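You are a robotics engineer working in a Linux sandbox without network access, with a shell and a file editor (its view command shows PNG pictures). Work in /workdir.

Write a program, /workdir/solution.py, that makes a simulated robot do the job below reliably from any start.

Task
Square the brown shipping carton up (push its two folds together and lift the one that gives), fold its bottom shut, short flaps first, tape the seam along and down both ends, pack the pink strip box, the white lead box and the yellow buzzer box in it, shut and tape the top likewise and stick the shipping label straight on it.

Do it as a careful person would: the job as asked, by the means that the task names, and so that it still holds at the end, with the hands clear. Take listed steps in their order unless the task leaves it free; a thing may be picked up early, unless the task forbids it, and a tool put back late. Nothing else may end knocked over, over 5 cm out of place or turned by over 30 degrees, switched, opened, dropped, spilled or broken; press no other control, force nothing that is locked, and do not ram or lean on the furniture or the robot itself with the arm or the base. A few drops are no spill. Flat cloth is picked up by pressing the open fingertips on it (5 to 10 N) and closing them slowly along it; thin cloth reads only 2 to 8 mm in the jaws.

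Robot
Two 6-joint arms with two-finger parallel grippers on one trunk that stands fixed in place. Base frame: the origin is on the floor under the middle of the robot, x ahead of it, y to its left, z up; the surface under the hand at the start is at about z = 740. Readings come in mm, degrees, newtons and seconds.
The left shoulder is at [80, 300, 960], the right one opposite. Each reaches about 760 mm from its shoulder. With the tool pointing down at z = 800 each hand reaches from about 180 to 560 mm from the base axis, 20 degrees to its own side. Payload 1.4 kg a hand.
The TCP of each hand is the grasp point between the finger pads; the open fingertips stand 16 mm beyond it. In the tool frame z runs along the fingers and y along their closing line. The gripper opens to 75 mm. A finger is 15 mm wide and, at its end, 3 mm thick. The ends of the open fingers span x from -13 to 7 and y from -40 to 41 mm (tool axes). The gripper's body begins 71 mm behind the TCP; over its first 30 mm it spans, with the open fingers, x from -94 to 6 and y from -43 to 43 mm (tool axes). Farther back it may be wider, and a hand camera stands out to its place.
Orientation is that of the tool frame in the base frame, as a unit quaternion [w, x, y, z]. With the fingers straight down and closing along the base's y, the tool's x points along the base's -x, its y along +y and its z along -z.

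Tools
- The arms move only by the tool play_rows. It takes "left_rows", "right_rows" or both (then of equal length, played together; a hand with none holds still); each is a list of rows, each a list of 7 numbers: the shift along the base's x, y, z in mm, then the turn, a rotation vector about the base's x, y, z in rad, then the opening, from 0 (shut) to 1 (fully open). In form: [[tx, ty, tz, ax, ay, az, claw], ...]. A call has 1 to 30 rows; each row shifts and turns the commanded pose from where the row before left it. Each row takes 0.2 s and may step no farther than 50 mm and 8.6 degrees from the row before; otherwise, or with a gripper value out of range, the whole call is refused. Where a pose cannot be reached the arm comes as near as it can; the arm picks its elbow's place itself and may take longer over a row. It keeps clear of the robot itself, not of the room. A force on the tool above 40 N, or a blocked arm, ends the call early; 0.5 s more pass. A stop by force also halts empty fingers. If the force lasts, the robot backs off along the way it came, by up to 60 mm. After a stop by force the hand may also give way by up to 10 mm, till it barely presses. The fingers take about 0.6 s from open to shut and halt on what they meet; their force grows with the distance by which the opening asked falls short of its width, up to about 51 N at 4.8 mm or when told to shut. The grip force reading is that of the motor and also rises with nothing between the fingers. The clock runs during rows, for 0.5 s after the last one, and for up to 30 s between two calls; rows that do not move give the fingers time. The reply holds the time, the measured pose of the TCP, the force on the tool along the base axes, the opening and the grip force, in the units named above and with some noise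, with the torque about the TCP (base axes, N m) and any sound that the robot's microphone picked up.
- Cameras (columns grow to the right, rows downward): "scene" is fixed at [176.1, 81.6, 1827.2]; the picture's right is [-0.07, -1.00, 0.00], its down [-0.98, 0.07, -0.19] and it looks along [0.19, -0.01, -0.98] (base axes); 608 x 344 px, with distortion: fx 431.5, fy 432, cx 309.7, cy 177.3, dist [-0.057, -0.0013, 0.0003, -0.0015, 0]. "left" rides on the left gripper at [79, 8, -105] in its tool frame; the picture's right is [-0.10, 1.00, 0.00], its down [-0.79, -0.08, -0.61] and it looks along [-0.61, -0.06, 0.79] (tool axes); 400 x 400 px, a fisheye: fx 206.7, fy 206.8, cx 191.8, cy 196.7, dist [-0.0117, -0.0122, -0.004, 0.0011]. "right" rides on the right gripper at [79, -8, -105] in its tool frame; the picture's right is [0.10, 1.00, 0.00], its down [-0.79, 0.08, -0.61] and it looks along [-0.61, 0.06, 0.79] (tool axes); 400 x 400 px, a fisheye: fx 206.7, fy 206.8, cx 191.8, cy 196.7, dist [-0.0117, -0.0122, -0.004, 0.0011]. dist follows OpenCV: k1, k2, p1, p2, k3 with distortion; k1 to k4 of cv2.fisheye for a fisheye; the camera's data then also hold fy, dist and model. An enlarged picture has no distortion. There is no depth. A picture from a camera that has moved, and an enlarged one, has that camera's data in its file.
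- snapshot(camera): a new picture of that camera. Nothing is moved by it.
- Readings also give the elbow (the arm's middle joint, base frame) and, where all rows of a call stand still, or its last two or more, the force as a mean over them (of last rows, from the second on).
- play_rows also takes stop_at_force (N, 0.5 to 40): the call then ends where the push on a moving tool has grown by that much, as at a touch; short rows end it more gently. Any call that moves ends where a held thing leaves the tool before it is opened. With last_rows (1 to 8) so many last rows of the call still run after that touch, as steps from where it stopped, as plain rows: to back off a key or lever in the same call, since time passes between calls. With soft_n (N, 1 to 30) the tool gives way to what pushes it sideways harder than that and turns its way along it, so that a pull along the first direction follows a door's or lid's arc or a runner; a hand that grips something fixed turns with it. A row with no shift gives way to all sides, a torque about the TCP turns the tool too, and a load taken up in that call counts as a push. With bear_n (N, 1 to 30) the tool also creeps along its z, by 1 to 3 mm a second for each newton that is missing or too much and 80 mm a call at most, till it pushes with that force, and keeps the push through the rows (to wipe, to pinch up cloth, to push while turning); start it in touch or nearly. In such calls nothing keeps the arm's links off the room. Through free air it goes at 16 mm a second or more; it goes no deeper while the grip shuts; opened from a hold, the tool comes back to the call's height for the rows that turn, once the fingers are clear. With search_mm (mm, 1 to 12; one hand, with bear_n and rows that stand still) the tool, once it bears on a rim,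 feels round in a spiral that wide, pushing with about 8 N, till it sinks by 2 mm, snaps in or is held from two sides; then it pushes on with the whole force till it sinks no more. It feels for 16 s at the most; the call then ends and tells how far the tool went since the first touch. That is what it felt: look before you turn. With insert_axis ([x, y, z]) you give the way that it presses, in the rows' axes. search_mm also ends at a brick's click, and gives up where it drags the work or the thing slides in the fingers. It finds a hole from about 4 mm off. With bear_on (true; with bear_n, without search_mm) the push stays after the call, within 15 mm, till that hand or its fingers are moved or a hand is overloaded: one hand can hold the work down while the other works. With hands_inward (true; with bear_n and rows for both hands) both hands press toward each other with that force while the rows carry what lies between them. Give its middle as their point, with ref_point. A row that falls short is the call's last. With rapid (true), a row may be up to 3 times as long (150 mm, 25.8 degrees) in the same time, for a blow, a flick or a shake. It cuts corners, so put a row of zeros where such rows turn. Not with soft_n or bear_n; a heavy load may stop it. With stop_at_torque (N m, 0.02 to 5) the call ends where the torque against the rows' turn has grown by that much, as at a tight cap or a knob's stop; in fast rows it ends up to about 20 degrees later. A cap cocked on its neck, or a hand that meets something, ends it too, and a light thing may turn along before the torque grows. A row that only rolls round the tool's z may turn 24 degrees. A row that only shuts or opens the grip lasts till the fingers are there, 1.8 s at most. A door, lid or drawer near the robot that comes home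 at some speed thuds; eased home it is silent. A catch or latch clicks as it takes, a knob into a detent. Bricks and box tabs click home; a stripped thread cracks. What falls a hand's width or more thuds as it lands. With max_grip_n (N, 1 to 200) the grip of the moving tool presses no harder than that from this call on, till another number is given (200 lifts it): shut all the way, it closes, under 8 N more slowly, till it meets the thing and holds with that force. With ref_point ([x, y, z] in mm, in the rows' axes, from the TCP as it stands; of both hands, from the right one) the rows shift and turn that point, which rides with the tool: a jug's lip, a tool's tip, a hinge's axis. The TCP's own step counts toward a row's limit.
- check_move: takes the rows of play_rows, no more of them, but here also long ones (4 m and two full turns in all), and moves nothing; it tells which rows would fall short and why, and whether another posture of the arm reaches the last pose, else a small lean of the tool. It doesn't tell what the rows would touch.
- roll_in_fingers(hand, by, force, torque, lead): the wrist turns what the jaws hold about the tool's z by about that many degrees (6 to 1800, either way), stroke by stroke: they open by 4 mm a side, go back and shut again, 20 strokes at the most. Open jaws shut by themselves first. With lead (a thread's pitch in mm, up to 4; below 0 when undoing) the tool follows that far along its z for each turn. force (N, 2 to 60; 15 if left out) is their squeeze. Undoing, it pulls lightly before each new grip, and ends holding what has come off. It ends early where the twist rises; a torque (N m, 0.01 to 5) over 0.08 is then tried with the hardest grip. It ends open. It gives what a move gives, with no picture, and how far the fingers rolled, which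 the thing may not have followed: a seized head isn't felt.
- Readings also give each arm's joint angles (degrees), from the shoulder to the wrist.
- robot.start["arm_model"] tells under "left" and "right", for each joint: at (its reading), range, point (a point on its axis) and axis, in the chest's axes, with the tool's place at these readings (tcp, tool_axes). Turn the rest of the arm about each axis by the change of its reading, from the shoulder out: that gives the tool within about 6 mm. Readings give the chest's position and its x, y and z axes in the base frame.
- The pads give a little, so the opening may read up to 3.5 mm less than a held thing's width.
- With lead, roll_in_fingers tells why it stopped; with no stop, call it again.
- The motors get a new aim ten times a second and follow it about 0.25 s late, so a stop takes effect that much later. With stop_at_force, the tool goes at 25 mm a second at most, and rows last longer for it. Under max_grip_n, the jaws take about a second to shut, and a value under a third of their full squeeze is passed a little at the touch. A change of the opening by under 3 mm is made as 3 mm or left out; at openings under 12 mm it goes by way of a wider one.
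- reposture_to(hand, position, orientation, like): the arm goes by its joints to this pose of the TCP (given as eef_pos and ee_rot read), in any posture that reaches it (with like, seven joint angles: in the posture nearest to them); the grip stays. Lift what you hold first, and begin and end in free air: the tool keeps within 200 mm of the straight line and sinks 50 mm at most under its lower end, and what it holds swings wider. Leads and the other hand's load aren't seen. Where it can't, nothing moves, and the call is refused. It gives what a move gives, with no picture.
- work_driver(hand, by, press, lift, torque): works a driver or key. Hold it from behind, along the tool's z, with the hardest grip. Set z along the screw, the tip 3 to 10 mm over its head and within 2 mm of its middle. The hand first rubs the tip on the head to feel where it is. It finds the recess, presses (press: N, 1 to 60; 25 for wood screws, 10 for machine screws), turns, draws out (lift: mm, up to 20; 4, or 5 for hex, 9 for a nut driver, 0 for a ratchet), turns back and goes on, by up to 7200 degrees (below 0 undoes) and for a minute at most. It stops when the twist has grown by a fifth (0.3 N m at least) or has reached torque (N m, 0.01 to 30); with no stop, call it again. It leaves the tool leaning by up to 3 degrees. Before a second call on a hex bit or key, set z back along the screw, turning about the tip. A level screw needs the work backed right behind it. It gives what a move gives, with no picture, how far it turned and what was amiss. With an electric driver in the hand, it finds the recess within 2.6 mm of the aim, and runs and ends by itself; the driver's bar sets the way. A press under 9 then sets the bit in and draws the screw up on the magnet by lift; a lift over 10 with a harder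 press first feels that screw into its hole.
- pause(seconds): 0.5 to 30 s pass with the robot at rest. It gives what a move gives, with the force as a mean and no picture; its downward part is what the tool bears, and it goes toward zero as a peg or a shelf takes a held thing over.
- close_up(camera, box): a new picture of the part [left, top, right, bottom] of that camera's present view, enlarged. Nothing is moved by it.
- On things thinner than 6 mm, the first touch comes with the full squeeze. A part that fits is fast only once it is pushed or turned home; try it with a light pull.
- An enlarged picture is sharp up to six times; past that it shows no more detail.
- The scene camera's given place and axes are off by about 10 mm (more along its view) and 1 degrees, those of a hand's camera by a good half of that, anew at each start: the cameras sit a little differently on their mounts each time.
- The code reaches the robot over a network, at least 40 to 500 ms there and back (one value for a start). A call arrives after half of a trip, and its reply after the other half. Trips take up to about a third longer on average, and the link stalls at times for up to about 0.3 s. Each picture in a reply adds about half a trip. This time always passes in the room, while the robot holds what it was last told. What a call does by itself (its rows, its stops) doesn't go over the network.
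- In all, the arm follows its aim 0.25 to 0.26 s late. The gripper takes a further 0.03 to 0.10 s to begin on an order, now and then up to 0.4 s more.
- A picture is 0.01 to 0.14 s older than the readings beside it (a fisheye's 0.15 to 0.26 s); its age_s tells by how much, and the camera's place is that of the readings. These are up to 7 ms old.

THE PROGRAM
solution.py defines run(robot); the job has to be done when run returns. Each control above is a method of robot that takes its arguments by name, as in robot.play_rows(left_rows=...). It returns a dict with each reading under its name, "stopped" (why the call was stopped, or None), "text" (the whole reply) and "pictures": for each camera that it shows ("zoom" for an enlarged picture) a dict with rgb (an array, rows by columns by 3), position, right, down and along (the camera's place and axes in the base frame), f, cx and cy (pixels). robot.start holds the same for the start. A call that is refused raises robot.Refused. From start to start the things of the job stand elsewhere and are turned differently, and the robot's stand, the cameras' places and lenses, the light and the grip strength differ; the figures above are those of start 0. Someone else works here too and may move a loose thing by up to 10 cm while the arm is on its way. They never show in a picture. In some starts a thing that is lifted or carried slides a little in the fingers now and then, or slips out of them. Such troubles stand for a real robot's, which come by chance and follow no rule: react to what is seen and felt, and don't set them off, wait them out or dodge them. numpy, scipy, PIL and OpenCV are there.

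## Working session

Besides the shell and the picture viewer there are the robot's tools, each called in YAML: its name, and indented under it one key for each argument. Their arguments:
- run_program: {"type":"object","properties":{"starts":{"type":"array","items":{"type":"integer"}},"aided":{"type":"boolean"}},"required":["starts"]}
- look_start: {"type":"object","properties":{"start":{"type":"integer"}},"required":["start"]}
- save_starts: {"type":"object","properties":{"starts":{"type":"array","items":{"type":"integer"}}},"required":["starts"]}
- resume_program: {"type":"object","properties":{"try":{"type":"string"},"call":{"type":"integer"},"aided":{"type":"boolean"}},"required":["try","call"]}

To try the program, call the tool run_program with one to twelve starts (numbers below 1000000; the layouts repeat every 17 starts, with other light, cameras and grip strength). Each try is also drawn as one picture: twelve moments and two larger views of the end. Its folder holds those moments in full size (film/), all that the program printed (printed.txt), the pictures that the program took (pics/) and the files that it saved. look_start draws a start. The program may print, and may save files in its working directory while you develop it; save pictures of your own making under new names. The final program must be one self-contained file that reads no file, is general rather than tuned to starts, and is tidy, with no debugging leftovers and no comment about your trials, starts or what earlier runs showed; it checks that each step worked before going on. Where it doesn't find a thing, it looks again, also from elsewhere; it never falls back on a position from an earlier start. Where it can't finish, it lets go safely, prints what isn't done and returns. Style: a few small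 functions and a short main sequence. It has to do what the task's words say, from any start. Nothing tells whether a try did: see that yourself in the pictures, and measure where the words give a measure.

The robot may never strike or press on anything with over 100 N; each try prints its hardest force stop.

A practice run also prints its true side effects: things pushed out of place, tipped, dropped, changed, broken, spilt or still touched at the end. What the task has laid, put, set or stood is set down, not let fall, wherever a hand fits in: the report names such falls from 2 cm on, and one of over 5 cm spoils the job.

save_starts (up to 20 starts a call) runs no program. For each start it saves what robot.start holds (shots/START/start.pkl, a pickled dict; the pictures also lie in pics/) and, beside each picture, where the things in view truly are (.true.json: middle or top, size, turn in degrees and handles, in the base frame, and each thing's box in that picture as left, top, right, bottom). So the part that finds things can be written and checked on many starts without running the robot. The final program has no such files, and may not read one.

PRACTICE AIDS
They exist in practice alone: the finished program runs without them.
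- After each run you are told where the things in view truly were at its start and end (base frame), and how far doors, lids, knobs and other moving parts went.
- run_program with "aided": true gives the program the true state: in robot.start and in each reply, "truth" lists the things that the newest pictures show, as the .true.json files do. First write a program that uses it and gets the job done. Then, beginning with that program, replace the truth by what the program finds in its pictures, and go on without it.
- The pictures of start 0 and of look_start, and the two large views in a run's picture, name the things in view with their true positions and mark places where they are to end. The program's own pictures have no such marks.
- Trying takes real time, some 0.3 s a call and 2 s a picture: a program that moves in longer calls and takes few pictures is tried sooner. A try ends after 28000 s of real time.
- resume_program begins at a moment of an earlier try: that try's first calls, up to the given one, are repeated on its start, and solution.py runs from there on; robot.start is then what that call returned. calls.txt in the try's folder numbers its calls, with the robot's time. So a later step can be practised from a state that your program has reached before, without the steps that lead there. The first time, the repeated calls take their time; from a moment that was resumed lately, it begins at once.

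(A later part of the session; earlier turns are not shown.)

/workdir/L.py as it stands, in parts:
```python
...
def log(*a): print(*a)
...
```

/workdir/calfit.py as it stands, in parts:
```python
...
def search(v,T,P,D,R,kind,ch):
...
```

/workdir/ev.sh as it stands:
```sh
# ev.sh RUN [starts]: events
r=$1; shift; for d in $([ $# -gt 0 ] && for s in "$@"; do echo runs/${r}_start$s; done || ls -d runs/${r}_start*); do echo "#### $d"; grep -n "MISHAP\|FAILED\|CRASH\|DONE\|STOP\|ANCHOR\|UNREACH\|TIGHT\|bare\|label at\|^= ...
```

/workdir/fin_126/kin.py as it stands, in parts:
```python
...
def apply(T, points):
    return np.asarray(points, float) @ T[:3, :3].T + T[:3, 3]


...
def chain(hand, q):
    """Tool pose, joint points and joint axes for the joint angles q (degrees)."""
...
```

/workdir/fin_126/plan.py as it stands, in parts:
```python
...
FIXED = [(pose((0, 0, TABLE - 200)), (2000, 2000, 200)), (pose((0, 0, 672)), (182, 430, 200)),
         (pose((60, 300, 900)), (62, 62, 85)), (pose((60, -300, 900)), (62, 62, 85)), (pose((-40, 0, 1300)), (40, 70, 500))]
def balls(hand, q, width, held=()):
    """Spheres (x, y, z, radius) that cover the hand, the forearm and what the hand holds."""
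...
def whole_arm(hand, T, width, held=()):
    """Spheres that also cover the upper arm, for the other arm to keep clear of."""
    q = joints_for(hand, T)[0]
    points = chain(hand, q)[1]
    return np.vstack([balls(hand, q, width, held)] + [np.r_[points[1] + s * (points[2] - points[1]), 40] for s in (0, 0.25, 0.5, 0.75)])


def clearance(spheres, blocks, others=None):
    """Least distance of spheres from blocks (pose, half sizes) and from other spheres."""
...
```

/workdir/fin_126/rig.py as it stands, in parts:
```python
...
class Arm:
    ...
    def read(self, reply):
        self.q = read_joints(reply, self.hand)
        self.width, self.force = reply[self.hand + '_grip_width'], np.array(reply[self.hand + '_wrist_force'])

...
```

View /workdir/pics/m.png

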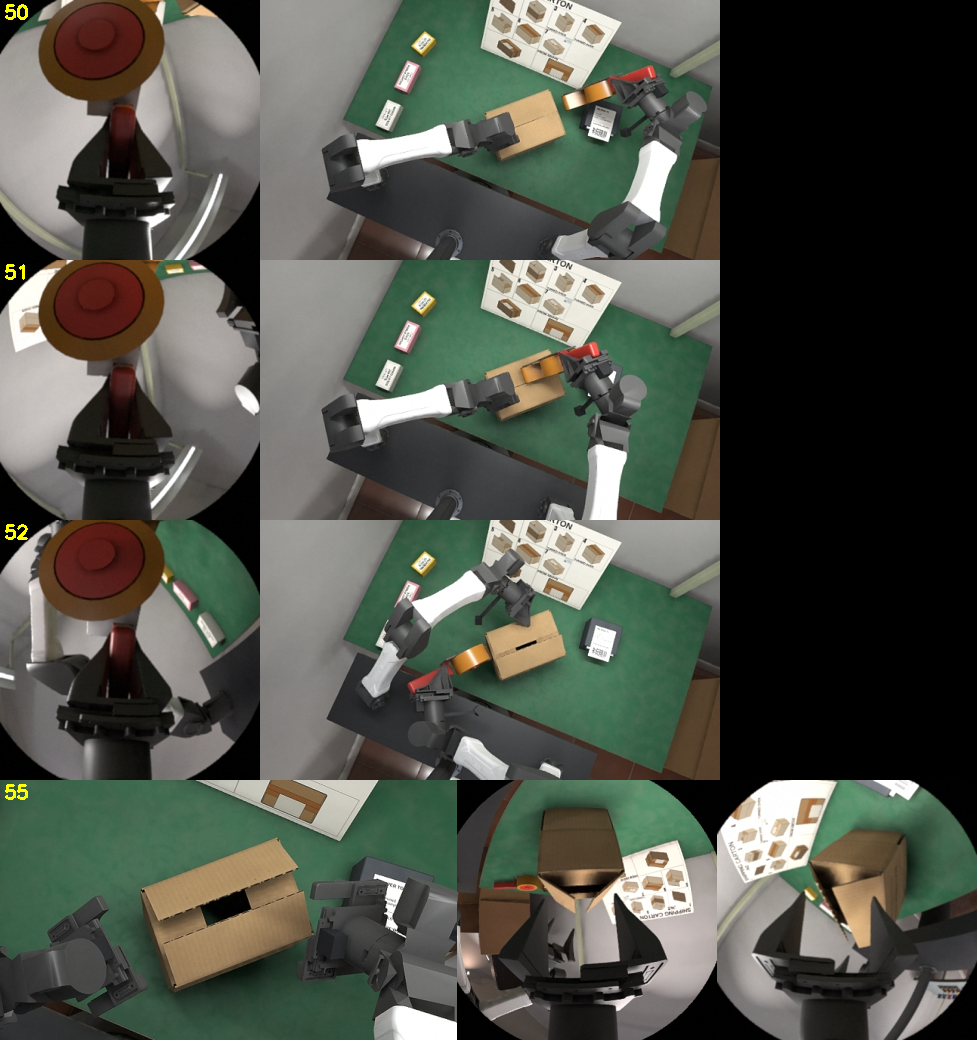

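```bash
cd /workdir && sed -n 306,341p runs/126_start58/log.txt | grep -v score | cut -c1-170; tail -12 runs/126_start58/printed.txt 2>/dev/null | cut -c1-300; for s in 60 67 66; do N=30 bash ev.sh 126 $s | cut -c1-120 | tr '\n' ';' ; echo; done
```

```text
   #98 t1109 yellow [562. 398.] 163 err [-0.7 -2.2] -0.2 ['s', 'l']
   #99 t1109 pink [416. 396.] -1 err [-0.6 -2.2] -0.0 ['s', 'l']
   #100 t1109 white [246. 391.] -0 err [ 0.4 -0.6] 0.5 ['s', 'l']
   #101 t1117 white [249. 295.] -0 err [ 1.1 -0.1] 0.3 ['s', 'l']
parking white (180, 0, 20, 0) 10
     to (260, 400, 0) 10
   #102 t1121 white [249. 296.] -0 err [1.1 0.3] 0.1 ['s', 'l']
    arrived [ 0.2  0.  -0.7]
   grip t1128 l at [252.3 295.1 776.9] err [ 0.2 -0.4 -0.2] 0.1deg F [ 0.7  1.9 -0.5] w 54.0
STOP stopped in row 1 (left hand): the held thing left the tool; the commanded pose is now the measured one [] ['left']
MISHAP something slipped out of the fingers call 1017
   #103 t1142 sl [380.9  39.8 843. ] yaw -0.2 tip 0 w=93 n=3 f=-3 l=-1 r=-1 fit 0.57 | off [-2.4 -1.9] -0.5  tip 0
   #104 t1142 gun [ 399. -495.] 26 err [2.  0.2] -0.2 ['s', 'r']
   #105 t1142 label [ 520. -332.] 5 err [-2.7  0.9] -0.1 ['s', 'r']
   #106 t1142 yellow [561. 398.] 164 err [-1.2 -2.1] 0.1 ['s', 'l']
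   #107 t1142 pink [416. 396.] -1 err [-0.3 -2.3] -0.1 ['s', 'l']
   #108 t1142 white [259. 399.] -2 err [ 0.  -0.9] -0.3 ['s', 'l']
   #109 t1149 white [260. 400.] -2 err [ 1.6 -0.1] -0.3 ['s', 'l']
    arrived [ 0.4 -0.3 -0.8]
   grip t1156 l at [294.2 398.8 777.3] err [ 0.3 -0.3  0.1] 0.2deg F [-0.5 -0.4 -0.4] w 54.2
   #110 t1164 sl [382.7  43.7 843. ] yaw 0.7 tip 0 w=93 n=3 f=-3 l=-1 r=-1 fit -0.01 | off [-0.6  1.9] 0.3  tip 0
   #111 t1164 s [383.3  39.8 843. ] yaw -2.5 tip 0 w=93 n=3 f=-3 l=-1 r=-1 fit -0.00 | off [-0.1 -1.9] -2.9  tip 0
MISHAP the carton is not as it should be call 1056
   #112 t1186 white [255. 399.] -2 err [1.2 1.6] 0.1 ['s', 'l']
FAILED the carton is not as it should be call 1074
#### runs/126_start60;[9] 209:STOP row 6 (right hand): the held thing left the tool [] [];[9] 230:STOP  [('right', '1', '3.0')] [];[9] 330:ANCHOR right False [-0.4 -0.1  0.2 -1.1  5.1 -0.9] time: 1287.9;[11] 350:STOP row 1 (right hand): the held thing left the tool [] [];[11] 353:STOP row 3 (right hand): the held thing left the tool [] [];[11] 374:    label at (([  3.1, -31.1]), (-178.69070046459095));[12] 376:DONE t1462;
#### runs/126_start67;[4] 135:STOP  [('right', '6', '5.0')] [];[4] 327:ANCHOR right False [-0.2 -0.6 -0.1 -0.9  5.  -1. ] time: 832.9;[5] 352:UNREACHABLE right [ 419.8 -155.3  935.7] (([ -0.9,  40.6,  82.6,  84.8,  75.6, -93.2]), (3.1836338311672705));[11] 493:    label at (([  2.3, -25.2]), (179.21990377980353));[12] 495:DONE t1533;
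#### runs/126_start66;[1] 31:STOP  [('right', '1', '5.0')] [];[1] 38:STOP  [('left', '1', '7.0')] [];[1] 44:ANCHOR left False [ 0.2  0.9 -0.4  0.2 -0.7 -0.5] time: 286.2;[1] 51:ANCHOR right True [ 1.  -0.9  0.6 -2.3 -1.2  1.1] time: 287.3;[1] 58:STOP  [('left', '1', '10.0')] [];[1] 63:ANCHOR left False [ 0.1 -0.7 -0.7  0.8 -0.9 -0.1] time: 311.4;[1] 70:ANCHOR right False [ 0.2 -1.2  0.5 -0.6  0.5  0.2] time: 314.8;[4] 146:STOP  [('right', '5', '7.0')] [];[4] 159:ANCHOR right False [ 0.3 -0.8 -0.7  0.7 -0.6  0.7] time: 664.4;[4] 168:STOP  [('right', '2', '10.0')] [];[4] 176:ANCHOR right False [ 0.2 -0.6 -0.2 -0.2  0.7  0.6] time: 683.4;[4] 185:STOP  [('right', '2', '5.0')] [];[4] 193:ANCHOR right False [-0.2 -0.2 -1.   0.7  0.7  0.2] time: 703.3;[4] 202:STOP  [('right', '4', '4.0')] [];[4] 216:ANCHOR right False [ 0.1 -0.6 -0.7  0.6 -0.3  0.3] time: 726.1;[4] 225:STOP  [('right', '2', '4.0')] [];[4] 229:ANCHOR right False [-0.3  0.1 -1.3 -0.4  3.6 -0.1] time: 748.9;[4] 250:STOP  [('right', '4', '3.0')] [];[4] 418:ANCHOR right False [-0.4 -0.9 -0.2  0.1  5.  -0.9] time: 1085.8;[11] 593:    label at (([ -2., -22.]), (177.0614817425076));[12] 595:DONE t2026;
```

```bash
cd /workdir && cat fin/kin.py fin/plan.py; grep -B3 -A3 -m3 "STOP" runs/126_start60/log.txt | cut -c1-150
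```

```text
import copy
import itertools
import re
from collections import namedtuple
from contextlib import suppress
from functools import partial
import numpy as np
import cv2
from scipy.ndimage import gaussian_filter1d
from scipy.optimize import minimize
from scipy.sparse import coo_matrix
from scipy.sparse.csgraph import connected_components
from scipy.spatial.distance import cdist
from scipy.spatial.transform import Rotation

X, Y, Z = np.eye(3)
SIDE = {'left': 1, 'right': -1}
DOWN = np.diag([-1.0, 1.0, -1.0])
JOINT_LOW = np.array([-140, -88, 16, -88, -88, -118.0])
JOINT_HIGH = np.array([140, 118, 175, 88, 88, 118.0])
WRIST_IN_TOOL = np.array([-44.0, 0.0, -166.3])
UPPER_ARM, FOREARM, FOREARM_BEND, WRIST_LINK = 264.0, 252.25, np.radians(13.77), 74.0


def vec(*values):
    return np.array(values, float)


def unit(v):
    return np.asarray(v, float) / np.linalg.norm(v)


def units(rows):
    return rows / np.maximum(np.linalg.norm(rows, axis=-1, keepdims=True), 1e-9)


def turn(axis, degrees):
    """Rotation matrix about an axis."""
    return cv2.Rodrigues(unit(axis) * np.radians(degrees))[0]


def rotvec(R):
    return Rotation.from_matrix(R).as_rotvec()


def pose(p=(0, 0, 0), R=np.eye(3)):
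    T = np.eye(4)
    T[:3, :3], T[:3, 3] = R, p
    return T


def nudge(x):
    """Pose from a shift in mm and a rotation vector in degrees."""
    return pose(x[:3], cv2.Rodrigues(np.radians(x[3:6]))[0])


def inv(T):
    return pose(-T[:3, :3].T @ T[:3, 3], T[:3, :3].T)


def apply(T, points):
    return np.asarray(points, float) @ T[:3, :3].T + T[:3, 3]


def shifted(T, by):
    return pose(T[:3, 3] + by, T[:3, :3])


def about(point, axis, degrees):
    """Motion that turns about a line through a point."""
    R = turn(axis, degrees)
    return pose(point - R @ point, R)


def axes(z, x=None, y=None):
    """Tool orientation from the finger direction z and roughly one more axis."""
    z = unit(z)
    y = unit(np.cross(z, x)) if y is None else unit(y - z * np.dot(y, z))
    return np.column_stack([np.cross(y, z), y, z])


def blend(A, B, s):
    R = cv2.Rodrigues(s * rotvec(B[:3, :3] @ A[:3, :3].T))[0] @ A[:3, :3]
    return pose(A[:3, 3] + s * (B[:3, 3] - A[:3, 3]), R)


def gap(A, B):
    """Distance in mm and angle in degrees between two poses."""
    return np.linalg.norm(A[:3, 3] - B[:3, 3]), np.degrees(np.linalg.norm(rotvec(B[:3, :3] @ A[:3, :3].T)))


def arm_base(hand):
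    return vec(60, 300 * SIDE[hand], 960)


def chain(hand, q):
    """Tool pose, joint points and joint axes for the joint angles q (degrees)."""
    slew = turn(Z, q[0])
    out, across = slew @ X, slew @ Y
    lean = np.radians([q[1], q[1] + q[2], q[1] + q[2] + q[3]]) - [0, FOREARM_BEND, 0]
    points = [arm_base(hand), arm_base(hand) + 20 * out]
    for length, a in zip((UPPER_ARM, FOREARM, WRIST_LINK), lean):
        points.append(points[-1] + length * (np.sin(a) * out + np.cos(a) * Z))
    pitched = slew @ turn(Y, q[1] + q[2] + q[3] - 180)
    R = pitched @ turn(X, q[4]) @ DOWN @ turn(Z, q[5])
    T = pose(points[-1] - R @ WRIST_IN_TOOL, R)
    return T, np.array(points + points[-1:]), np.array([Z, across, across, across, pitched @ X, R[:, 2]])


def joints_for(hand, T):
    """Joint angles (degrees) of a tool pose, and how many degrees they keep from their ends."""
    R = T[:3, :3]
    wrist = apply(T, WRIST_IN_TOOL) - arm_base(hand)
    slew = np.arctan2(wrist[1], wrist[0])
    out, across = vec(np.cos(slew), np.sin(slew), 0), vec(-np.sin(slew), np.cos(slew), 0)
    swing = np.arcsin(np.clip(R[:, 2] @ across, -1, 1))
    pitch = np.arctan2(R[:, 2] @ out, R[2, 2]) % (2 * np.pi)
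    r, z = wrist @ out - 20 - WRIST_LINK * np.sin(pitch), wrist[2] - WRIST_LINK * np.cos(pitch)
    c = (r * r + z * z - UPPER_ARM ** 2 - FOREARM ** 2) / (2 * UPPER_ARM * FOREARM)
    bend = np.arccos(np.clip(c, -1, 1))
    shoulder = np.arctan2(r, z) - np.arctan2(FOREARM * np.sin(bend), UPPER_ARM + FOREARM * np.cos(bend))
    elbow = bend + FOREARM_BEND
    hinge = -np.cos(pitch) * out + np.sin(pitch) * Z
    roll = np.arctan2(hinge @ R[:, 1], -hinge @ R[:, 0])
    q = np.degrees([slew, shoulder, elbow, pitch - shoulder - elbow, swing, roll])
    return q, min((q - JOINT_LOW).min(), (JOINT_HIGH - q).min()) - 100 * max(0.0, c - 1)


def read_pose(reply, hand):
    w, x, y, z = reply[hand + '_ee_rot']
    return pose(reply[hand + '_eef_pos'], Rotation.from_quat([x, y, z, w]).as_matrix())


def read_joints(reply, hand):
    a, s = reply[hand + '_joint angles'], SIDE[hand]
    return vec(-s * a[0], a[1], a[3], a[4], s * (a[5] - 90), -s * a[6])
from kin import *

TABLE = 740.0
FIXED = [(pose((0, 0, TABLE - 200)), (2000, 2000, 200)), (pose((0, 0, 672)), (182, 430, 200)),
         (pose((60, 300, 900)), (62, 62, 85)), (pose((60, -300, 900)), (62, 62, 85)), (pose((-40, 0, 1300)), (40, 70, 500))]


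def balls(hand, q, width, held=()):
    """Spheres (x, y, z, radius) that cover the hand, the forearm and what the hand holds."""
    T, points, _ = chain(hand, q)
    finger = [(-3, 2, 9, 8), (-7, 6, -12, 13), (-10, 12, -38, 17), (-38, 10, -45, 15), (-10, 24, -72, 20), (-72, 16, -72, 20)]
    own = [(x, s * (y + width / 2), z, r) for x, y, z, r in finger for s in (1, -1)]
    own += [(x, y, -86, 21) for x in (-9, -44, -79) for y in (-28, 28)]
    own += [(79, 8 * SIDE[hand], -105, 22), (38, 0, -118, 14), (-44, 0, -130, 38), (-85, 0, -125, 26)]
    own = np.array(own + list(held), float)
    own[:, :3] = apply(T, own[:, :3])
    arm = [np.r_[points[4], 40]] + [np.r_[points[3] + s * (points[2] - points[3]), 40] for s in (0, 0.25, 0.5, 0.75, 1)]
    return np.vstack([own, arm])


def whole_arm(hand, T, width, held=()):
    """Spheres that also cover the upper arm, for the other arm to keep clear of."""
    q = joints_for(hand, T)[0]
    points = chain(hand, q)[1]
    return np.vstack([balls(hand, q, width, held)] + [np.r_[points[1] + s * (points[2] - points[1]), 40] for s in (0, 0.25, 0.5, 0.75)])


def clearance(spheres, blocks, others=None):
    """Least distance of spheres from blocks (pose, half sizes) and from other spheres."""
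    least = np.inf
    for T, half in blocks:
        d = np.abs((spheres[:, :3] - T[:3, 3]) @ T[:3, :3]) - half
        least = min(least, (np.linalg.norm(d.clip(0), axis=1) + d.max(1).clip(None, 0) - spheres[:, 3]).min())
    if others is not None:
        apart = np.linalg.norm(spheres[:, None, :3] - others[:, :3], axis=2) - spheres[:, 3:] - others[:, 3]
        least = min(least, apart.min() - 10)
    return least


def plan_path(start, goal, shape, room, want=22.0):
    """Joint angles from start to goal that keep shape(q) clear by room(spheres), with as few bends as needed."""
    ends = [(shape(q), room(shape(q))) for q in (start, goal)]

    def steps(a, b):
        return np.linspace(a, b, int(np.abs(b - a).max() / 3) + 2)[1:]

    def slack(way, floor):
        least = 0.0
        for q in way[np.argsort(np.arange(len(way)) * 0.618 % 1)]:
            s = shape(q)
            need = min([want] + [free - 2 + 0.12 * np.abs(s - end).max() for end, free in ends])
            least = min(least, room(s) - need)
            if least <= floor:
                break
        return least
    random = np.random.default_rng(0)
    high = vec((start[0] + goal[0]) / 2, -5, 80, 50, 0, (start[5] + goal[5]) / 2)
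    best, score = None, -np.inf
    for k in range(500):
        shares = [(), (0.5,), (0.15, 0.85)][min(k, 1 + k % 2)]
        lift, wide = random.uniform(0, min(1, 0.15 + k / 60)), min(35, 4 + k / 6)
        vias = [start + s * (goal - start) for s in shares]
        vias = [np.clip(q + lift * (high - q) + random.normal(0, wide, 6) * (1, .6, .8, 1, 1, 1), JOINT_LOW + 6, JOINT_HIGH - 6) for q in vias]
        corners = [start] + vias + [goal]
        way = np.vstack([steps(a, b) for a, b in zip(corners, corners[1:])])
        free = slack(way, score)
        if free > score:
            best, score = way, free
        if score >= 0:
            break
    return best, score
site (-50, -60, -12) worth 0
shy 1
   #65 t1034 slr [ 367.3 -112.   843. ] yaw -12.9 tip 0 w=93 n=48 f=42 l=89 r=89 fit 0.38 | off [0.3 0.5] -1.2  tip 0
STOP stopped in row 6 (right hand): the held thing left the tool; the commanded pose is now the measured one [] []
   slid t1047 l at [343.2 -11.1 829.1] err [ 4.5 -3.   3.6] 1.7deg F [2.9 5.5 3.1] w 56.0
   slid t1047 r at [ 338.  -268.3  828.9] err [-3.4  1.1  0.4] 1.2deg F [-3.  -5.2 -2. ] w 56.1
   #66 t1050 slr [ 341.2 -141.3  843. ] yaw 29.7 tip 0 w=93 n=48 f=42 l=89 r=89 fit 0.39 | off [0.3 0.7] -0.5  tip 0
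--
     first half roller [ 5.5  1.  14.3] F [3.6 1.2 2.4] w 21.8 grip off [-3.7  0.3 -3.2]
     second half roller [-84.1  -1.3  14.1] F [ 2.7 -1.9  1. ] w 21.8 
     edge roller [-93.2  -3.4  13.7] F [ 2.2 -0.9  2. ] w 21.8 
STOP  [('right', '1', '3.0')] []
STOP  [('right', '1', '9.0')] []
STOP  [('right', '1', '15.0')] []
STOP  [('right', '1', '21.0')] []
STOP  [('right', '1', '27.0')] []
```

```bash
cd /workdir && for s in 60 67 66; do echo "== $s"; grep -A260 -m1 -E "edge roller" <(awk '/== 9/,0' runs/126_start$s/log.txt | cat - ) >/dev/null; awk '/edge roller/{p=1} p&&/STOP/{match($0,/[0-9.]+.\)\]/); printf "%s ", substr($0,RSTART,RLENGTH-5); next} p&&/roller|ANCHOR|bare/{print ""; print substr($0,1,110)} /bare/{p=0}' runs/126_start$s/log.txt | grep -v '^$'; done; grep -n "run_gun" runs/126_start60/trace.txt | tail -112 | head -24 | cut -c1-200
```

```text
== 60
     edge roller [-100.8   -0.6   14. ] F [ 3.3 -1.1  0.4] w 21.8 
     round roller [-133.7   -0.8  -20.3] F [-0.3 -1.5 -1.7] w 21.8 
     down roller [-125.7    1.5  -55.2] F [-5.1 -0.2 -2.8] w 21.8 grip off [-0.3 -0.9  3.2]
     cut roller [-131.7    4.2  -49.2] F [-4.9  1.2 -1.8] w 21.8 
     away roller [-155.1    0.3  -70.1] F [ 3.1 -1.8 -4.5] w 21.8 
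    bare [np.int64(0), np.int64(0), np.int64(0)]
     edge roller [-93.2  -3.4  13.7] F [ 2.2 -0.9  2. ] w 21.8 
3 9 15 21 27 34 19 19 19 19 19 19 19 19 19 19 19 19 20 19 19 19 19 19 18 18 18 18 36 21 21 21 21 21 21 21 21 21 21 21 21 21 21 21 21 21 22 21 21 21 21 21 20 20 21 20 20 20 20 20 20 20 20 21 20 20 20 20 20 20 20 20 20 20 20 20 21 19 19 20 19 19 19 19 19 19 20 19 19 19 19 18 18 19 18 36 
     round roller [-127.8   -0.2  -26.7] F [ 2.3 -2.2 -2.5] w 21.8 
     down roller [-126.4    3.8  -54.6] F [-3.9  0.1 -1.5] w 21.8 grip off [ 3.9 -1.5  1.9]
     cut roller [-131.5    5.1  -48.4] F [-4.1  2.1 -3.5] w 21.8 
     away roller [-149.3    7.   -61.1] F [ 0.7 -1.2 -2.1] w 21.8 
ANCHOR right False [-0.4 -0.1  0.2 -1.1  5.1 -0.9] time: 1287.9
    bare [np.int64(0), np.int64(0), np.int64(0)]
== 67
     edge roller [-101.5   -0.6   14.3] F [ 3.  -3.1  0.1] w 21.8 
5 9 15 21 27 34 20 21 19 19 19 18 18 37 21 22 21 21 21 21 21 21 21 21 21 21 21 20 21 21 20 20 20 20 20 20 20 20 20 20 20 20 20 20 20 20 20 20 21 20 20 20 20 20 19 19 19 19 19 19 19 19 19 19 19 19 19 19 19 19 19 19 19 19 19 19 19 19 19 19 19 19 19 19 19 19 19 19 19 19 19 19 19 19 19 19 19 19 19 19 19 19 19 19 19 19 19 19 19 19 19 19 19 19 19 19 19 19 19 19 19 19 19 18 37 22 22 21 21 22 21 21 21 21 21 22 21 21 20 20 20 20 20 20 20 20 20 20 20 20 20 20 20 20 20 20 20 20 20 20 20 20 20 20 20 20 20 19 20 19 19 20 20 19 19 19 19 19 19 19 19 19 19 19 19 18 37 
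     round roller [-132.6    2.6  -26.3] F [ 0.3 -0.4 -1.3] w 21.8 
     down roller [-126.2    2.1  -53.1] F [-3.4 -0.9 -2.1] w 21.8 grip off [ 0.1 -4.2  4.1]
     cut roller [-131.6   12.9  -46.8] F [-6.   2.7 -3.7] w 21.8 
     away roller [-155.1    7.5  -59.2] F [ 0.4 -0.7 -2.3] w 21.8 
ANCHOR right False [-0.2 -0.6 -0.1 -0.9  5.  -1. ] time: 832.9
    bare [np.int64(0), np.int64(0), np.int64(0)]
     edge roller [-102.5   -1.1   14. ] F [ 2.5 -2.7  0.7] w 21.8 
     round roller [-135.7   -1.2  -19.7] F [-1.1 -1.7 -1.2] w 21.8 
     down roller [-126.     0.2  -54.5] F [-5.1 -0.7 -1. ] w 21.8 grip off [ 1.7 -1.8  6.1]
     cut roller [-131.5    6.5  -49.9] F [-4.7  4.5 -3.5] w 21.8 
     away roller [-155.    -1.   -70.4] F [ 3.1 -3.6 -3.1] w 21.8 
    bare [np.int64(0), np.int64(0), np.int64(0)]
== 66
     edge roller [-98.   -2.7  13.9] F [ 2.8 -3.   0.4] w 21.8 
3 11 19 21 24 29 35 10 31 18 36 21 21 21 21 21 21 21 21 21 21 21 21 21 21 21 21 21 21 21 21 21 21 21 21 21 21 21 21 21 21 21 21 21 21 21 21 21 21 21 21 21 21 21 21 21 21 21 21 21 22 21 21 21 21 21 21 20 21 21 20 20 20 20 20 20 20 20 20 20 20 21 20 20 20 20 20 19 20 19 19 19 19 19 19 18 19 18 36 21 21 21 21 22 21 21 21 21 21 21 21 21 21 20 21 21 20 20 20 20 20 20 20 20 20 20 20 20 20 20 20 20 20 20 20 20 20 20 20 20 20 20 20 20 20 20 20 20 20 20 20 20 20 19 20 19 19 19 19 19 19 17 36 
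     round roller [-133.     1.4  -27.4] F [-0.3 -0.3 -1.1] w 21.8 
     down roller [-125.6    0.7  -54.4] F [-5.7 -0.2 -1.2] w 21.8 grip off [-0.9 -1.8  6.4]
     cut roller [-131.6   13.7  -46.2] F [-6.2  2.6 -2.9] w 21.8 
     away roller [-155.4    6.8  -63.1] F [ 0.9 -1.3 -3.1] w 21.8 
ANCHOR right False [-0.4 -0.9 -0.2  0.1  5.  -0.9] time: 1085.8
    bare [np.int64(0), np.int64(0), np.int64(0)]
     edge roller [-98.6  -2.7  13.9] F [ 2.2 -2.4  0.8] w 21.8 
     round roller [-135.4   -0.6  -21.1] F [-0.5 -0.5 -1.8] w 21.8 
     down roller [-125.5   -0.6  -55.6] F [-4.   1.1 -2. ] w 21.8 grip off [ 5.7 -0.2  1.7]
     cut roller [-131.2    4.2  -51.1] F [-5.   2.8 -4.1] w 21.8 
     away roller [-157.3   -2.1  -70.7] F [ 2.4 -3.5 -3.7] w 21.8 
    bare [np.int64(0), np.int64(0), np.int64(0)]
283:393 t541.6 3 move<firm<run_gun | r q [-16.9  16.4 106.4   1.2  60.2   0.7] trail [ 1.7 -2.5  1.1  3.5  6.6  6.8] F [  7.   -7.   -3.4 -66.  -45.   13. ] w 21.8 g 59 
284:394 t543.2 4 move<firm<run_gun | r q [-16.9  15.1 104.4   4.1  60.    0.8] trail [ 1.5 -2.3 -1.7  6.   6.6  6.2] F [  2.5  -4.6  -7.8 -68.  -60.   11. ] w 21.8 g 59 
285:395 t544.7 4 move<firm<run_gun | r q [-16.9  14.8 100.    9.6  60.    0.8] trail [ 1.2 -2.8 -1.2  5.   6.8  5.6] F [  4.3  -3.3  -7.8 -61.  -54.    0. ] w 21.8 g 59 
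286:396 t545.8 2 move<firm<run_gun | r q [-17.2  14.9  97.   11.9  60.   -0.3] trail [-0.4 -1.2 -2.5 -1.5  2.6 -0.5] F [-2.4  2.3 -6.  -7.   3.  -7. ] w 21.8 g 60 
287:397 t547.4 4 move<firm<run_gun | r q [-16.9  13.3  92.3  16.7  59.9  -1.1] trail [ 0.2 -2.7 -2.6 -0.5  0.5 -0.4] F [ 0.7  0.7 -7.5  5.  -4.   7. ] w 21.8 g 59 
288:398 t549.0 4 move<firm<run_gun | r q [-14.9   8.8  96.4  16.6  57.7  -0.2] trail [ 0.2 -2.7 -0.4 -2.7  0.3  0.7] F [ 4.3 -1.5 -1.8 -2.   3.   7. ] w 21.8 g 59 
289:399 t550.4 3 move<firm<run_gun | r q [-13.1   5.1 100.6  15.3  55.4   0.2] trail [ 0.2 -2.6 -0.2 -3.6  0.5  0.7] F [ 5.5 -2.5 -1.8  0.   4.   5. ] w 21.8 g 59 
290:400 t551.3 1 move<firm<run_gun | r q [-12.9   5.  101.8  14.2  55.    0.4] trail [ 0.2 -2.8  0.1 -3.9  0.7  0.7] F [ 5.2 -4.1 -2.8  1.   4.   9. ] w 21.8 g 59 
291:401 t552.4 2 move<firm<run_gun | r q [-12.8   4.8 104.   12.8  53.4  -0.5] trail [ 0.3 -1.4  1.1 -3.3 -1.6 -2.9] F [ 2.8 -2.7  1.7 40.  39.   2. ] w 21.8 g 60 
292:402 t554.1 5 move<firm<run_gun | r q [ -9.7  -0.8 110.9   6.5  51.1   0.4] trail [ 0.5 -1.1  1.5 -1.2 -1.4 -1.8] F [ 3.6 -3.   3.5 24.  43.   9. ] w 21.8 g 59 
293:403 t555.9 5 move<firm<run_gun | r q [ -5.8  -6.5 116.7   5.3  47.7   3.2] trail [ 0.7 -1.   1.2  0.1 -1.7 -2. ] F [ 2.3 -1.9  4.3 27.  39.   7. ] w 21.8 g 59 
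294:404 t557.8 6 move<firm<run_gun | r q [ -0.1 -12.7 121.2   5.3  41.5   3.8] trail [ 0.5 -0.8  1.   1.5 -1.  -1.7] F [ 3.9 -1.6  3.2 24.  21.   0. ] w 21.8 g 59 
295:405 t559.0 0 peek<gunlog<run_gun 
297:409 t566.5 10 move<firm<run_gun | r q [ 15.7 -23.3 124.5  11.6  24.4  -1.6] trail [ 0.3 -0.5  1.3  2.7 -1.2 -2.2] F [ 2.5  0.1  2.8 35.  19.  -1. ] w 21.8 g 59 
298:410 t570.0 13 move<firm<run_gun | r q [ 42.8 -28.8 126.8  12.3  -5.7  -9.2] trail [ 0.5  0.7  0.   3.9 -0.9 -0.9] F [ 1.  -1.   0.1 25.   6.   0. ] w 21.8 g 59 
299:411 t573.1 12 move<firm<run_gun | r q [ 67.  -20.5 124.2   8.  -33.4 -18. ] trail [ 0.7  1.  -0.2  2.3 -0.1  1.4] F [  0.4  -2.8   0.8 -21.   -4.    2. ] w 21.8 g 59 
302:414 t578.3 4 move<firm<run_gun | r q [ 73.5 -16.8 122.9   7.4 -40.9 -20.6] trail [ 0.8  1.  -0.3  0.9  0.1  1.8] F [  1.4  -3.2   0.4 -16.  -26.    7. ] w 21.8 g 59 
303:415 t580.2 6 move<firm<run_gun | r q [ 81.8  -9.9 120.    5.6 -49.7 -25.1] trail [ 0.6 -0.2 -2.4 -2.7 -3.7 -2.8] F [ 1.  -3.4 -5.8 17.  19.   7. ] w 21.8 g 59 
304:416 t582.6 8 move<firm<run_gun | r q [ 89.1   0.1 117.8  -1.8 -60.1 -32.3] trail [ 0.5  0.1 -2.  -2.3 -3.3 -3.3] F [ 1.2 -3.5 -5.2 23.  21.   3. ] w 21.8 g 59 
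305:417 t585.1 8 move<firm<run_gun | r q [ 91.5   8.2 122.4 -15.8 -63.9 -39.7] trail [ 0.6  0.2 -0.  -2.  -3.4 -3.2] F [-0.7 -0.2 -2.  20.  21.   3. ] w 21.8 g 59 
306:418 t586.3 2 move<firm<run_gun | r q [ 91.3   8.5 123.9 -18.5 -64.1 -40.3] trail [-0.2 -0.   0.1 -1.5 -1.2 -2.9] F [-1.3 -0.8 -1.7 18.  21.  -5. ] w 21.8 g 59 
307:419 t587.6 2 move<firm<run_gun | r q [ 90.2   7.6 125.8 -20.5 -63.8 -42.4] trail [-1.3 -2.2  0.7  4.1 -5.1 -5.7] F [ -3.6   7.9  -5.4  67.   55.  -18. ] w 21.8 g 59 
308:420 t589.1 4 move<firm<run_gun | r q [ 90.    8.6 128.6 -24.5 -62.5 -42.2] trail [-1.3  0.5  0.7  4.  -5.2 -5. ] F [ -4.4   3.4  -1.4  60.   58.  -17. ] w 21.8 g 59 
309:421 t590.6 4 move<firm<run_gun | r q [ 89.9  11.2 130.2 -27.9 -62.4 -41.6] trail [-1.3  0.3  0.9  3.7 -5.3 -4.7] F [ -3.9   4.3  -2.1  57.   43.  -17. ] w 21.8 g 60 
```

```bash
cd /workdir && grep -n -E "run_gun|send<send" runs/126_start60/trace.txt | awk -F: '{print $2":"$3}' | awk '$1>=905' | awk '/send<send|send<move/{c++; if (c>8 && c%12) next} {print}' | head -48 | cut -c1-170 | sed 's/move<firm<//'; ls runs/126_start60; grep -m3 -i "short" runs/126_start60/calls.txt | cut -c1-400
```

```text
905 t1212.9 2 send<send<send | r q [ 84.3  -3.7 129.9  -6.3 -62.3 -18.5] trail [  5.5  12.5  -7.7  -3.  -10.9  -7.2] F [-0.6 -2.3 -4.2 24.  12.   8. ] w 21.8 g 59 :
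906 t1213.8 2 send<send<send | r q [ 84.3  -3.7 129.9  -6.3 -62.3 -18.5] trail [  5.5  12.5  -7.7  -3.  -10.9  -7.2] F [-0.3 -1.7 -4.3 23.  17.   4. ] w 21.8 g 59 :
907 t1214.7 2 send<send<send | r q [ 84.3  -3.6 129.9  -6.3 -62.3 -18.5] trail [  5.5  12.4  -7.7  -3.  -10.9  -7.2] F [-0.6 -1.6 -3.7 21.  18.   5. ] w 21.8 g 59 :
908 t1215.6 2 send<send<send | r q [ 84.3  -3.6 129.9  -6.3 -62.3 -18.5] trail [  5.5  12.4  -7.7  -3.  -10.9  -7.2] F [ 1.2 -1.8 -3.6 25.  16.   2. ] w 21.8 g 59 :
909 t1216.5 2 send<send<send | r q [ 84.3  -3.6 129.9  -6.3 -62.4 -18.5] trail [  5.5  12.4  -7.7  -3.  -10.8  -7.2] F [ 0.2 -1.8 -3.5 21.  14.   7. ] w 21.8 g 59 :
910 t1217.5 2 send<send<send | r q [ 84.3  -3.6 129.9  -6.3 -62.4 -18.5] trail [  5.5  12.4  -7.7  -3.  -10.8  -7.2] F [ 0.3 -2.5 -3.4 23.  13.   5. ] w 21.8 g 59 :
911 t1218.4 2 send<send<send | r q [ 84.3  -3.6 129.9  -6.3 -62.4 -18.5] trail [  5.5  12.4  -7.7  -3.  -10.8  -7.2] F [ 0.1 -2.  -4.  24.  13.   6. ] w 21.8 g 59 :
912 t1219.4 2 send<send<send | r q [ 84.3  -3.6 129.9  -6.3 -62.4 -18.5] trail [  5.5  12.4  -7.7  -3.  -10.8  -7.2] F [ 0.1 -2.4 -4.4 24.  14.   5. ] w 21.8 g 59 :
916 t1223.1 2 send<send<send | r q [ 84.3  -3.6 129.8  -6.3 -62.4 -18.5] trail [  5.5  12.4  -7.6  -3.  -10.8  -7.2] F [ 1.1 -1.5 -4.3 24.  20.   4. ] w 21.8 g 59 :
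928 t1234.5 2 send<send<send | r q [ 84.3  -3.6 129.8  -6.3 -62.4 -18.5] trail [  5.5  12.4  -7.6  -3.  -10.8  -7.2] F [ 0.1 -0.1 -3.6 23.  13.   5. ] w 21.8 g 59 :
940 t1245.7 2 send<send<send | r q [ 84.3  -3.5 129.7  -6.3 -62.5 -18.5] trail [  5.5  12.3  -7.5  -3.  -10.7  -7.2] F [-0.1 -1.1 -4.1 22.  17.   5. ] w 21.8 g 59 :
952 t1258.4 9 run_gun | r q [ 90.3  16.9 127.8 -21.4 -70.7 -29.2] trail [ 1.4  3.1 -4.   1.  -5.9 -3.1] F [ 0.2 -4.2 -3.8 20.  19.   8. ] w 21.8 g 59 :
953 t1259.6 2 run_gun | r q [ 90.1  20.  127.3 -23.3 -71.5 -29.9] trail [ 1.1  2.8 -3.7  0.6 -4.9 -3.2] F [-0.6 -3.1 -2.5 19.  20.   2. ] w 21.8 g 59 :
954 t1260.8 2 run_gun | r q [ 89.7  19.4 128.1 -27.  -71.8 -33.8] trail [ 0.   1.  -2.1  7.9 -8.5 -4.6] F [-0.8  6.2 -6.7 80.  40.  11. ] w 21.8 g 59 :
955 t1262.4 4 run_gun | r q [ 89.8  22.  128.8 -28.8 -72.  -32.3] trail [ 0.3  3.6 -1.6  7.  -8.5 -4. ] F [-2.5  4.  -1.8 61.  38.   5. ] w 21.8 g 59 :
956 t1263.9 4 run_gun | r q [ 89.9  25.5 129.7 -33.1 -72.  -32. ] trail [ 0.6  3.5 -1.9  7.7 -8.7 -3.3] F [-1.9  2.5 -1.4 60.  41.   8. ] w 21.8 g 59 :
957 t1265.1 0 peek<gunlog<run_gun :
960 t1268.9 12 run_gun | r q [ 79.7  -1.9 142.3 -21.2 -57.9  -9.7] trail [ 1.1  1.6 -0.9  3.6 -5.  -1.7] F [-0.4  4.6 -3.5 38.   3.   3. ] w 21.8 g 59 :
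961 t1270.5 4 run_gun | r q [ 80.2  -0.4 143.5 -25.  -57.3  -6. ] trail [ 2.2  2.8 -2.9 -2.3 -3.1 -0.8] F [-0.6 -1.2 -2.1  3.   4.  -4. ] w 21.8 g 59 :
calls.txt
ck00.pkl
ck01.pkl
ck02.pkl
ck03.pkl
ck04.pkl
ck05.pkl
ck06.pkl
ck07.pkl
ck08.pkl
ck09.pkl
ck10.pkl
ck11.pkl
ck12.pkl
ck14.pkl
film
film.png
log.txt
looks
pics
printed.txt
solution.py
trace.txt
```

```bash
cd /workdir && awk '$1>=850 && $1<=866' runs/126_start60/trace.txt | cut -c1-170 | sed 's/move<firm<//'; grep -E "^ *(85[5-9]|86[0-2]) " runs/126_start60/calls.txt | cut -c1-330; cat > /tmp/a11.py <<'E'
import os,re,glob
os.environ['MODS']='kin cam plan rig'
exec(open('/workdir/L.py').read())
np.set_printoptions(precision=0,suppress=True,linewidth=200)
for d in sorted(glob.glob('/workdir/runs/12[46]_*')):
    rows=[]
    for l in open(d+'/trace.txt'):
        m=re.search(r'\| r q \[([^\]]*)\] trail \[([^\]]*)\]',l)
        if m and ('run_gun' in l or 'send<' in l):
            q=np.array(m[1].split(),float); t=np.array(m[2].split(),float); rows.append((int(l.split()[0]),q,t,'send<' in l))
    if not rows: continue
    W=[(chain('right',q+t)[1][3:5,0].min(),n,s,q+t) for n,q,t,s in rows if not s]
    w=min(W,key=lambda w:w[0]); P=chain('right',w[3])[1]
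    print(d[-11:],'least x %.0f'%w[0],'elbow',P[2],'fore end',P[3],'wrist',P[4],'shorts',sum(s for *_,s in rows), 'site',re.findall(r'== [49] .*\n(?:.*\n)*?site (.*)',open(d+'/log.txt').read()))
E
python3 /tmp/a11.py
```

```text
850 t1155.5 13 run_gun | r q [ 47.2 -35.4 146.    0.8 -19.9  -5.8] trail [ 0.6  0.8 -0.   3.4 -0.6 -0.6] F [-0.6 -2.6  1.7  1.  32.   4. ] w 21.8 g 59 
851 t1158.6 12 run_gun | r q [ 71.1 -20.9 140.3  -3.  -47.4 -12.5] trail [ 0.9  0.9 -0.3  1.2  0.4  1.7] F [ -0.2  -3.3   1.  -22.  -13.    3. ] w 21.8 g 59 
852 t1160.8 7 move<lay_tape<tape_seam | l q [-41.   61.2  49.8  40.5 -55.7  -0.3] trail [ 0.1  0.1  0.2 -0.7  1.3 -1.1] F [ 3.1 -2.3  0.4  1.   4.  -5. ] w 0.0 g 42 
853 t1162.4 4 move<lay_tape<tape_seam | l q [-40.9  62.8  53.2  37.5 -54.3  -1.7] trail [ 0.   7.1  2.1  1.7 10.   2.6] F [-0.8  2.1 16.6  1.   8.   2. ] w 0.0 g 42 
854 t1163.9 4 run_gun | r q [ 77.  -14.2 137.7  -4.8 -54.2 -14.9] trail [ 0.9  0.9 -0.9  0.3  0.9  2.8] F [  0.4  -2.3   2.  -38.   -9.    2. ] w 21.8 g 59 
855 t1165.9 6 run_gun | r q [ 83.8  -4.8 131.4  -6.1 -60.8 -17.9] trail [ 0.5  0.2 -2.5  0.1 -4.  -1.7] F [ 0.5 -4.3 -5.7 22.  17.   6. ] w 21.8 g 59 
856 t1166.8 8 run_gun | r q [ 84.1  -4.  130.8  -6.3 -62.  -18.4] trail [  5.7  12.8  -8.6  -3.  -11.2  -7.3] F [ 1.3 -4.5 -4.9 22.  18.   7. ] w 21.8 g 59 
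857 t1167.7 7 send<move<firm | r q [ 84.1  -3.9 130.7  -6.3 -62.2 -18.4] trail [  5.7  12.7  -8.5  -3.  -11.   -7.3] F [ 1.5 -5.  -5.1 26.  17.   5. ] w 21.8 g 59 
858 t1168.7 6 send<send<move | r q [ 84.1  -3.9 130.7  -6.3 -62.2 -18.4] trail [  5.7  12.7  -8.5  -3.  -11.   -7.3] F [ 1.1 -4.6 -5.3 20.  18.   7. ] w 21.8 g 59 
859 t1169.6 5 send<send<send | r q [ 84.1  -3.9 130.7  -6.3 -62.2 -18.4] trail [  5.7  12.7  -8.5  -3.  -11.   -7.3] F [ 1.2 -4.3 -5.2 23.  19.   4. ] w 21.8 g 59 
860 t1170.5 4 send<send<send | r q [ 84.1  -3.9 130.7  -6.3 -62.2 -18.4] trail [  5.7  12.7  -8.5  -3.  -11.   -7.3] F [ 0.1 -3.8 -5.1 23.  17.   4. ] w 21.8 g 59 
861 t1171.5 3 send<send<send | r q [ 84.1  -3.9 130.6  -6.3 -62.2 -18.4] trail [  5.7  12.7  -8.4  -3.  -11.   -7.3] F [ 0.2 -4.6 -4.9 24.  15.   5. ] w 21.8 g 59 
862 t1172.4 3 send<send<send | r q [ 84.2  -3.9 130.6  -6.3 -62.2 -18.4] trail [  5.6  12.7  -8.4  -3.  -11.   -7.3] F [ 0.  -5.  -5.3 25.  18.   3. ] w 21.8 g 59 
863 t1173.3 3 send<send<send | r q [ 84.2  -3.9 130.6  -6.3 -62.2 -18.4] trail [  5.6  12.7  -8.4  -3.  -11.   -7.3] F [ 0.6 -4.5 -4.3 25.  15.   7. ] w 21.8 g 59 
864 t1174.2 3 send<send<send | r q [ 84.2  -3.9 130.6  -6.3 -62.2 -18.4] trail [  5.6  12.7  -8.4  -3.  -11.   -7.3] F [ 0.6 -4.3 -5.1 22.  18.   7. ] w 21.8 g 59 
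865 t1175.2 3 send<send<send | r q [ 84.2  -3.9 130.6  -6.3 -62.2 -18.4] trail [  5.6  12.7  -8.4  -3.  -11.   -7.3] F [ 1.  -3.7 -4.8 23.  20.   6. ] w 21.8 g 59 
866 t1176.1 3 send<send<send | r q [ 84.2  -3.9 130.5  -6.3 -62.2 -18.4] trail [  5.6  12.7  -8.3  -3.  -11.   -7.3] F [ 0.5 -4.6 -5.4 18.  17.   7. ] w 21.8 g 59 
855 1165.9 s play_rows
856 1166.8 s play_rows
857 1167.7 s play_rows
858 1168.7 s play_rows
859 1169.6 s play_rows
860 1170.5 s play_rows
861 1171.5 s play_rows
862 1172.4 s play_rows
124_start34 least x 29 elbow [  55. -250. 1222.] fore end [  35.  -29. 1102.] wrist [  29.   43. 1091.] shorts 1 site ['(0, 0, 0) worth 10', '(-30, -60, -8) worth 7']
124_start35 least x 58 elbow [  60. -268. 1224.] fore end [  59.  -48. 1102.] wrist [  58.   25. 1088.] shorts 1 site ['(20, 0, 4) worth 10', '(40, 40, 12) worth 10']
124_start36 least x 81 elbow [  63. -270. 1224.] fore end [  81.  -51. 1099.] wrist [  88.   22. 1088.] shorts 0 site ['(40, 0, 4) worth 10']
124_start37 least x 67 elbow [  62. -210. 1215.] fore end [  67.  -38. 1030.] wrist [  69.   36. 1027.] shorts 2 site ['(50, 0, 8) worth 10', '(50, 40, 12) worth 10']
124_start39 least x 19 elbow [  51. -232. 1219.] fore end [  28.  -47. 1049.] wrist [  19.   26. 1055.] shorts 787 site ['(0, 0, 0) worth 10', '(0, 0, 0) worth 10']
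124_start40 least x 37 elbow [  56. -237. 1220.] fore end [  41.  -11. 1108.] wrist [  37.   62. 1097.] shorts 0 site ['(0, 0, 0) worth 10']
124_start43 least x 60 elbow [  60. -304. 1223.] fore end [  60.  -82. 1103.] wrist [  60.  -14. 1076.] shorts 0 site ['(-10, -80, -4) worth 10', '(-20, 20, 0) worth -5']
124_start44 least x 52 elbow [  58. -189. 1208.] fore end [  54.   -9. 1031.] wrist [  52.   62. 1010.] shorts 2 site ['(0, 0, 0) worth 10', '(0, 0, 0) worth 10']
124_start45 least x 54 elbow [  59. -242. 1221.] fore end [  56.  -18. 1105.] wrist [  54.   54. 1089.] shorts 2 site ['(0, 0, 0) worth 10', '(10, 20, 4) worth 10']
124_start48 least x 34 elbow [  56. -247. 1222.] fore end [  40.  -22. 1109.] wrist [  34.   51. 1099.] shorts 0 site ['(0, 0, 0) worth 10', '(0, 0, 0) worth 10']
124_start49 least x 51 elbow [  59. -239. 1221.] fore end [  53.  -15. 1105.] wrist [  51.   57. 1088.] shorts 10 site ['(0, 0, 0) worth 10', '(10, 40, 4) worth 9']
126_start51 least x 23 elbow [  50. -202. 1212.] fore end [  31.  -17. 1042.] wrist [  23.   53. 1019.] shorts 1 site ['(0, 0, 0) worth 10', '(-30, -60, -8) worth 7']
126_start53 least x 77 elbow [  60. -293. 1224.] fore end [  77.  -74. 1100.] wrist [  82.   -1. 1090.] shorts 0 site ['(40, 0, 8) worth 10', '(50, 60, 12) worth 10']
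126_start55 least x 38 elbow [  56. -237. 1220.] fore end [  42.  -12. 1107.] wrist [  38.   60. 1090.] shorts 0 site ['(0, 0, 0) worth 10']
126_start56 least x 38 elbow [  57. -245. 1222.] fore end [  43.  -20. 1109.] wrist [  38.   53. 1096.] shorts 0 site ['(0, 0, 0) worth 10', '(0, 0, 0) worth 10']
126_start57 least x 30 elbow [  55. -237. 1220.] fore end [  36.  -13. 1107.] wrist [  30.   60. 1095.] shorts 0 site ['(0, 0, 0) worth 10', '(0, 0, 0) worth 10']
126_start58 least x 54 elbow [  59. -234. 1220.] fore end [  55.  -10. 1104.] wrist [  54.   62. 1088.] shorts 0 site ['(0, 0, 0) worth 10']
126_start59 least x 41 elbow [  54. -195. 1210.] fore end [  45.  -15. 1033.] wrist [  41.   58. 1022.] shorts 0 site ['(0, 0, 0) worth 10', '(0, 0, 0) worth 10']
126_start60 least x 47 elbow [  58. -241. 1221.] fore end [  50.  -17. 1107.] wrist [  47.   51. 1078.] shorts 98 site ['(-20, -20, -4) worth 4', '(-50, -60, -12) worth 0']
126_start63 least x 26 elbow [  52. -233. 1220.] fore end [  34.  -70. 1028.] wrist [  26.    3. 1018.] shorts 1 site ['(0, 0, 0) worth 10', '(10, 20, 4) worth 10']
126_start64 least x 52 elbow [  59. -236. 1220.] fore end [  53.  -11. 1107.] wrist [  52.   62. 1092.] shorts 3 site ['(0, 0, 0) worth 10']
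126_start66 least x 56 elbow [  59. -231. 1219.] fore end [  57.   -7. 1102.] wrist [  56.   64. 1083.] shorts 171 site ['(0, 0, 0) worth 10', '(20, 20, 4) worth 10']
126_start67 least x 65 elbow [  61. -218. 1217.] fore end [  65.   -2. 1085.] wrist [  66.   68. 1064.] shorts 185 site ['(0, 0, 0) worth 10', '(0, 0, 0) worth 10']
```

```bash
cd /workdir && cat > /tmp/a12.py <<'E'
import os,re,glob
os.environ['MODS']='kin cam plan rig'
exec(open('/workdir/L.py').read())
np.set_printoptions(precision=0,suppress=True,linewidth=220)
def geo(q,ql):
    T,P,_=chain('right',q); B=balls('right',q,22); Lb=whole_arm('left',chain('left',ql)[0],0)
    d=np.linalg.norm(B[:,None,:3]-Lb[:,:3],axis=2)-B[:,3:]-Lb[:,3]
    return 'tcp %s cam %s wrist %s body %s | left gap %.0f %s | fixed %s'%(T[:3,3],apply(T,(79,-8,-105)),P[4],apply(T,(-44,0,-86)),d.min(),np.unravel_index(d.argmin(),d.shape),[round(clearance(B,[b])) for b in FIXED[1:]])
for d in sorted(glob.glob('/workdir/runs/12[46]_*')):
    rows=[]; ql=None
    for l in open(d+'/trace.txt'):
        m=re.search(r'\| l q \[([^\]]*)\] trail \[([^\]]*)\]',l)
        if m: ql=np.array(m[1].split(),float)+np.array(m[2].split(),float)
        m=re.search(r'\| r q \[([^\]]*)\] trail \[([^\]]*)\]',l)
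        if m and ('run_gun' in l or 'send<' in l):
            q=np.array(m[1].split(),float); t=np.array(m[2].split(),float); rows.append((int(l.split()[0]),q,t,'send<' in l,ql))
    for a,b in zip(rows,rows[1:]):
        if b[3] and not a[3] and b[0]==a[0]+1 and b[1][0]>60: print(d[-11:],a[0],a[1],geo(a[1],a[4]).replace('np.int64',''))
E
python3 /tmp/a12.py
```

```text
124_start39 1225 [ 61.  35.  14.  88. -16.  -2.] tcp [ 315.   66. 1185.] cam [ 236.  -37. 1205.] wrist [ 236.   20. 1331.] body [ 281.   56. 1275.] | left gap 92 ((0), (27)) | fixed [265, 305, 172, 123]
124_start39 1242 [ 60.  10.  73.  54. -14.  -2.] tcp [ 310.   54. 1106.] cam [ 233.  -51. 1129.] wrist [ 235.    7. 1254.] body [ 278.   44. 1196.] | left gap 59 ((0), (26)) | fixed [240, 263, 195, 127]
124_start44 467 [ 80.  -6. 117.  -1. -46. -27.] tcp [ 261.   63. 1098.] cam [ 195.  -47. 1070.] wrist [ 115.    6. 1168.] body [ 181.   47. 1150.] | left gap 50 ((0), (26)) | fixed [176, 206, 188, 62]
124_start45 473 [ 79. -10. 120.  -4. -40. -26.] tcp [ 255.   64. 1099.] cam [ 197.  -49. 1065.] wrist [ 117.   -9. 1170.] body [ 179.   39. 1152.] | left gap 53 ((0), (26)) | fixed [172, 211, 184, 63]
124_start49 618 [ 79. -10. 120.  -2. -41. -21.] tcp [ 256.   61. 1093.] cam [ 191.  -48. 1058.] wrist [ 118.   -9. 1168.] body [ 181.   36. 1149.] | left gap 52 ((0), (26)) | fixed [164, 210, 184, 65]
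126_start60 856 [ 84.  -4. 131.  -6. -62. -18.] tcp [ 247.   15. 1018.] cam [159. -80. 995.] wrist [  91.   -4. 1087.] body [ 164.   21. 1068.] | left gap 35 ((0), (26)) | fixed [101, 176, 141, 44]
126_start64 481 [ 78.  -9. 120.  -4. -40. -19.] tcp [ 257.   68. 1097.] cam [ 192.  -39. 1057.] wrist [ 121.   -7. 1171.] body [ 183.   40. 1153.] | left gap 55 ((0), (26)) | fixed [164, 207, 185, 67]
126_start64 483 [ 78.  -9. 119.  -4. -40. -19.] tcp [ 257.   68. 1097.] cam [ 192.  -39. 1058.] wrist [ 121.   -6. 1171.] body [ 184.   40. 1153.] | left gap 55 ((0), (26)) | fixed [164, 207, 185, 67]
126_start66 562 [ 77.  -8. 119.  -2. -39. -20.] tcp [ 263.   65. 1088.] cam [ 198.  -45. 1054.] wrist [ 127.   -6. 1166.] body [ 190.   40. 1146.] | left gap 47 ((0), (26)) | fixed [161, 207, 184, 72]
126_start66 565 [ 77.  -8. 119.  -2. -39. -20.] tcp [ 263.   64. 1088.] cam [ 198.  -45. 1054.] wrist [ 127.   -6. 1166.] body [ 190.   40. 1146.] | left gap 47 ((0), (26)) | fixed [161, 207, 184, 72]
126_start67 521 [ 77.  -8. 118.   1. -42. -25.] tcp [ 271.   55. 1088.] cam [ 204.  -55. 1062.] wrist [ 129.   -3. 1165.] body [ 194.   39. 1143.] | left gap 46 ((0), (26)) | fixed [169, 213, 186, 73]
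```

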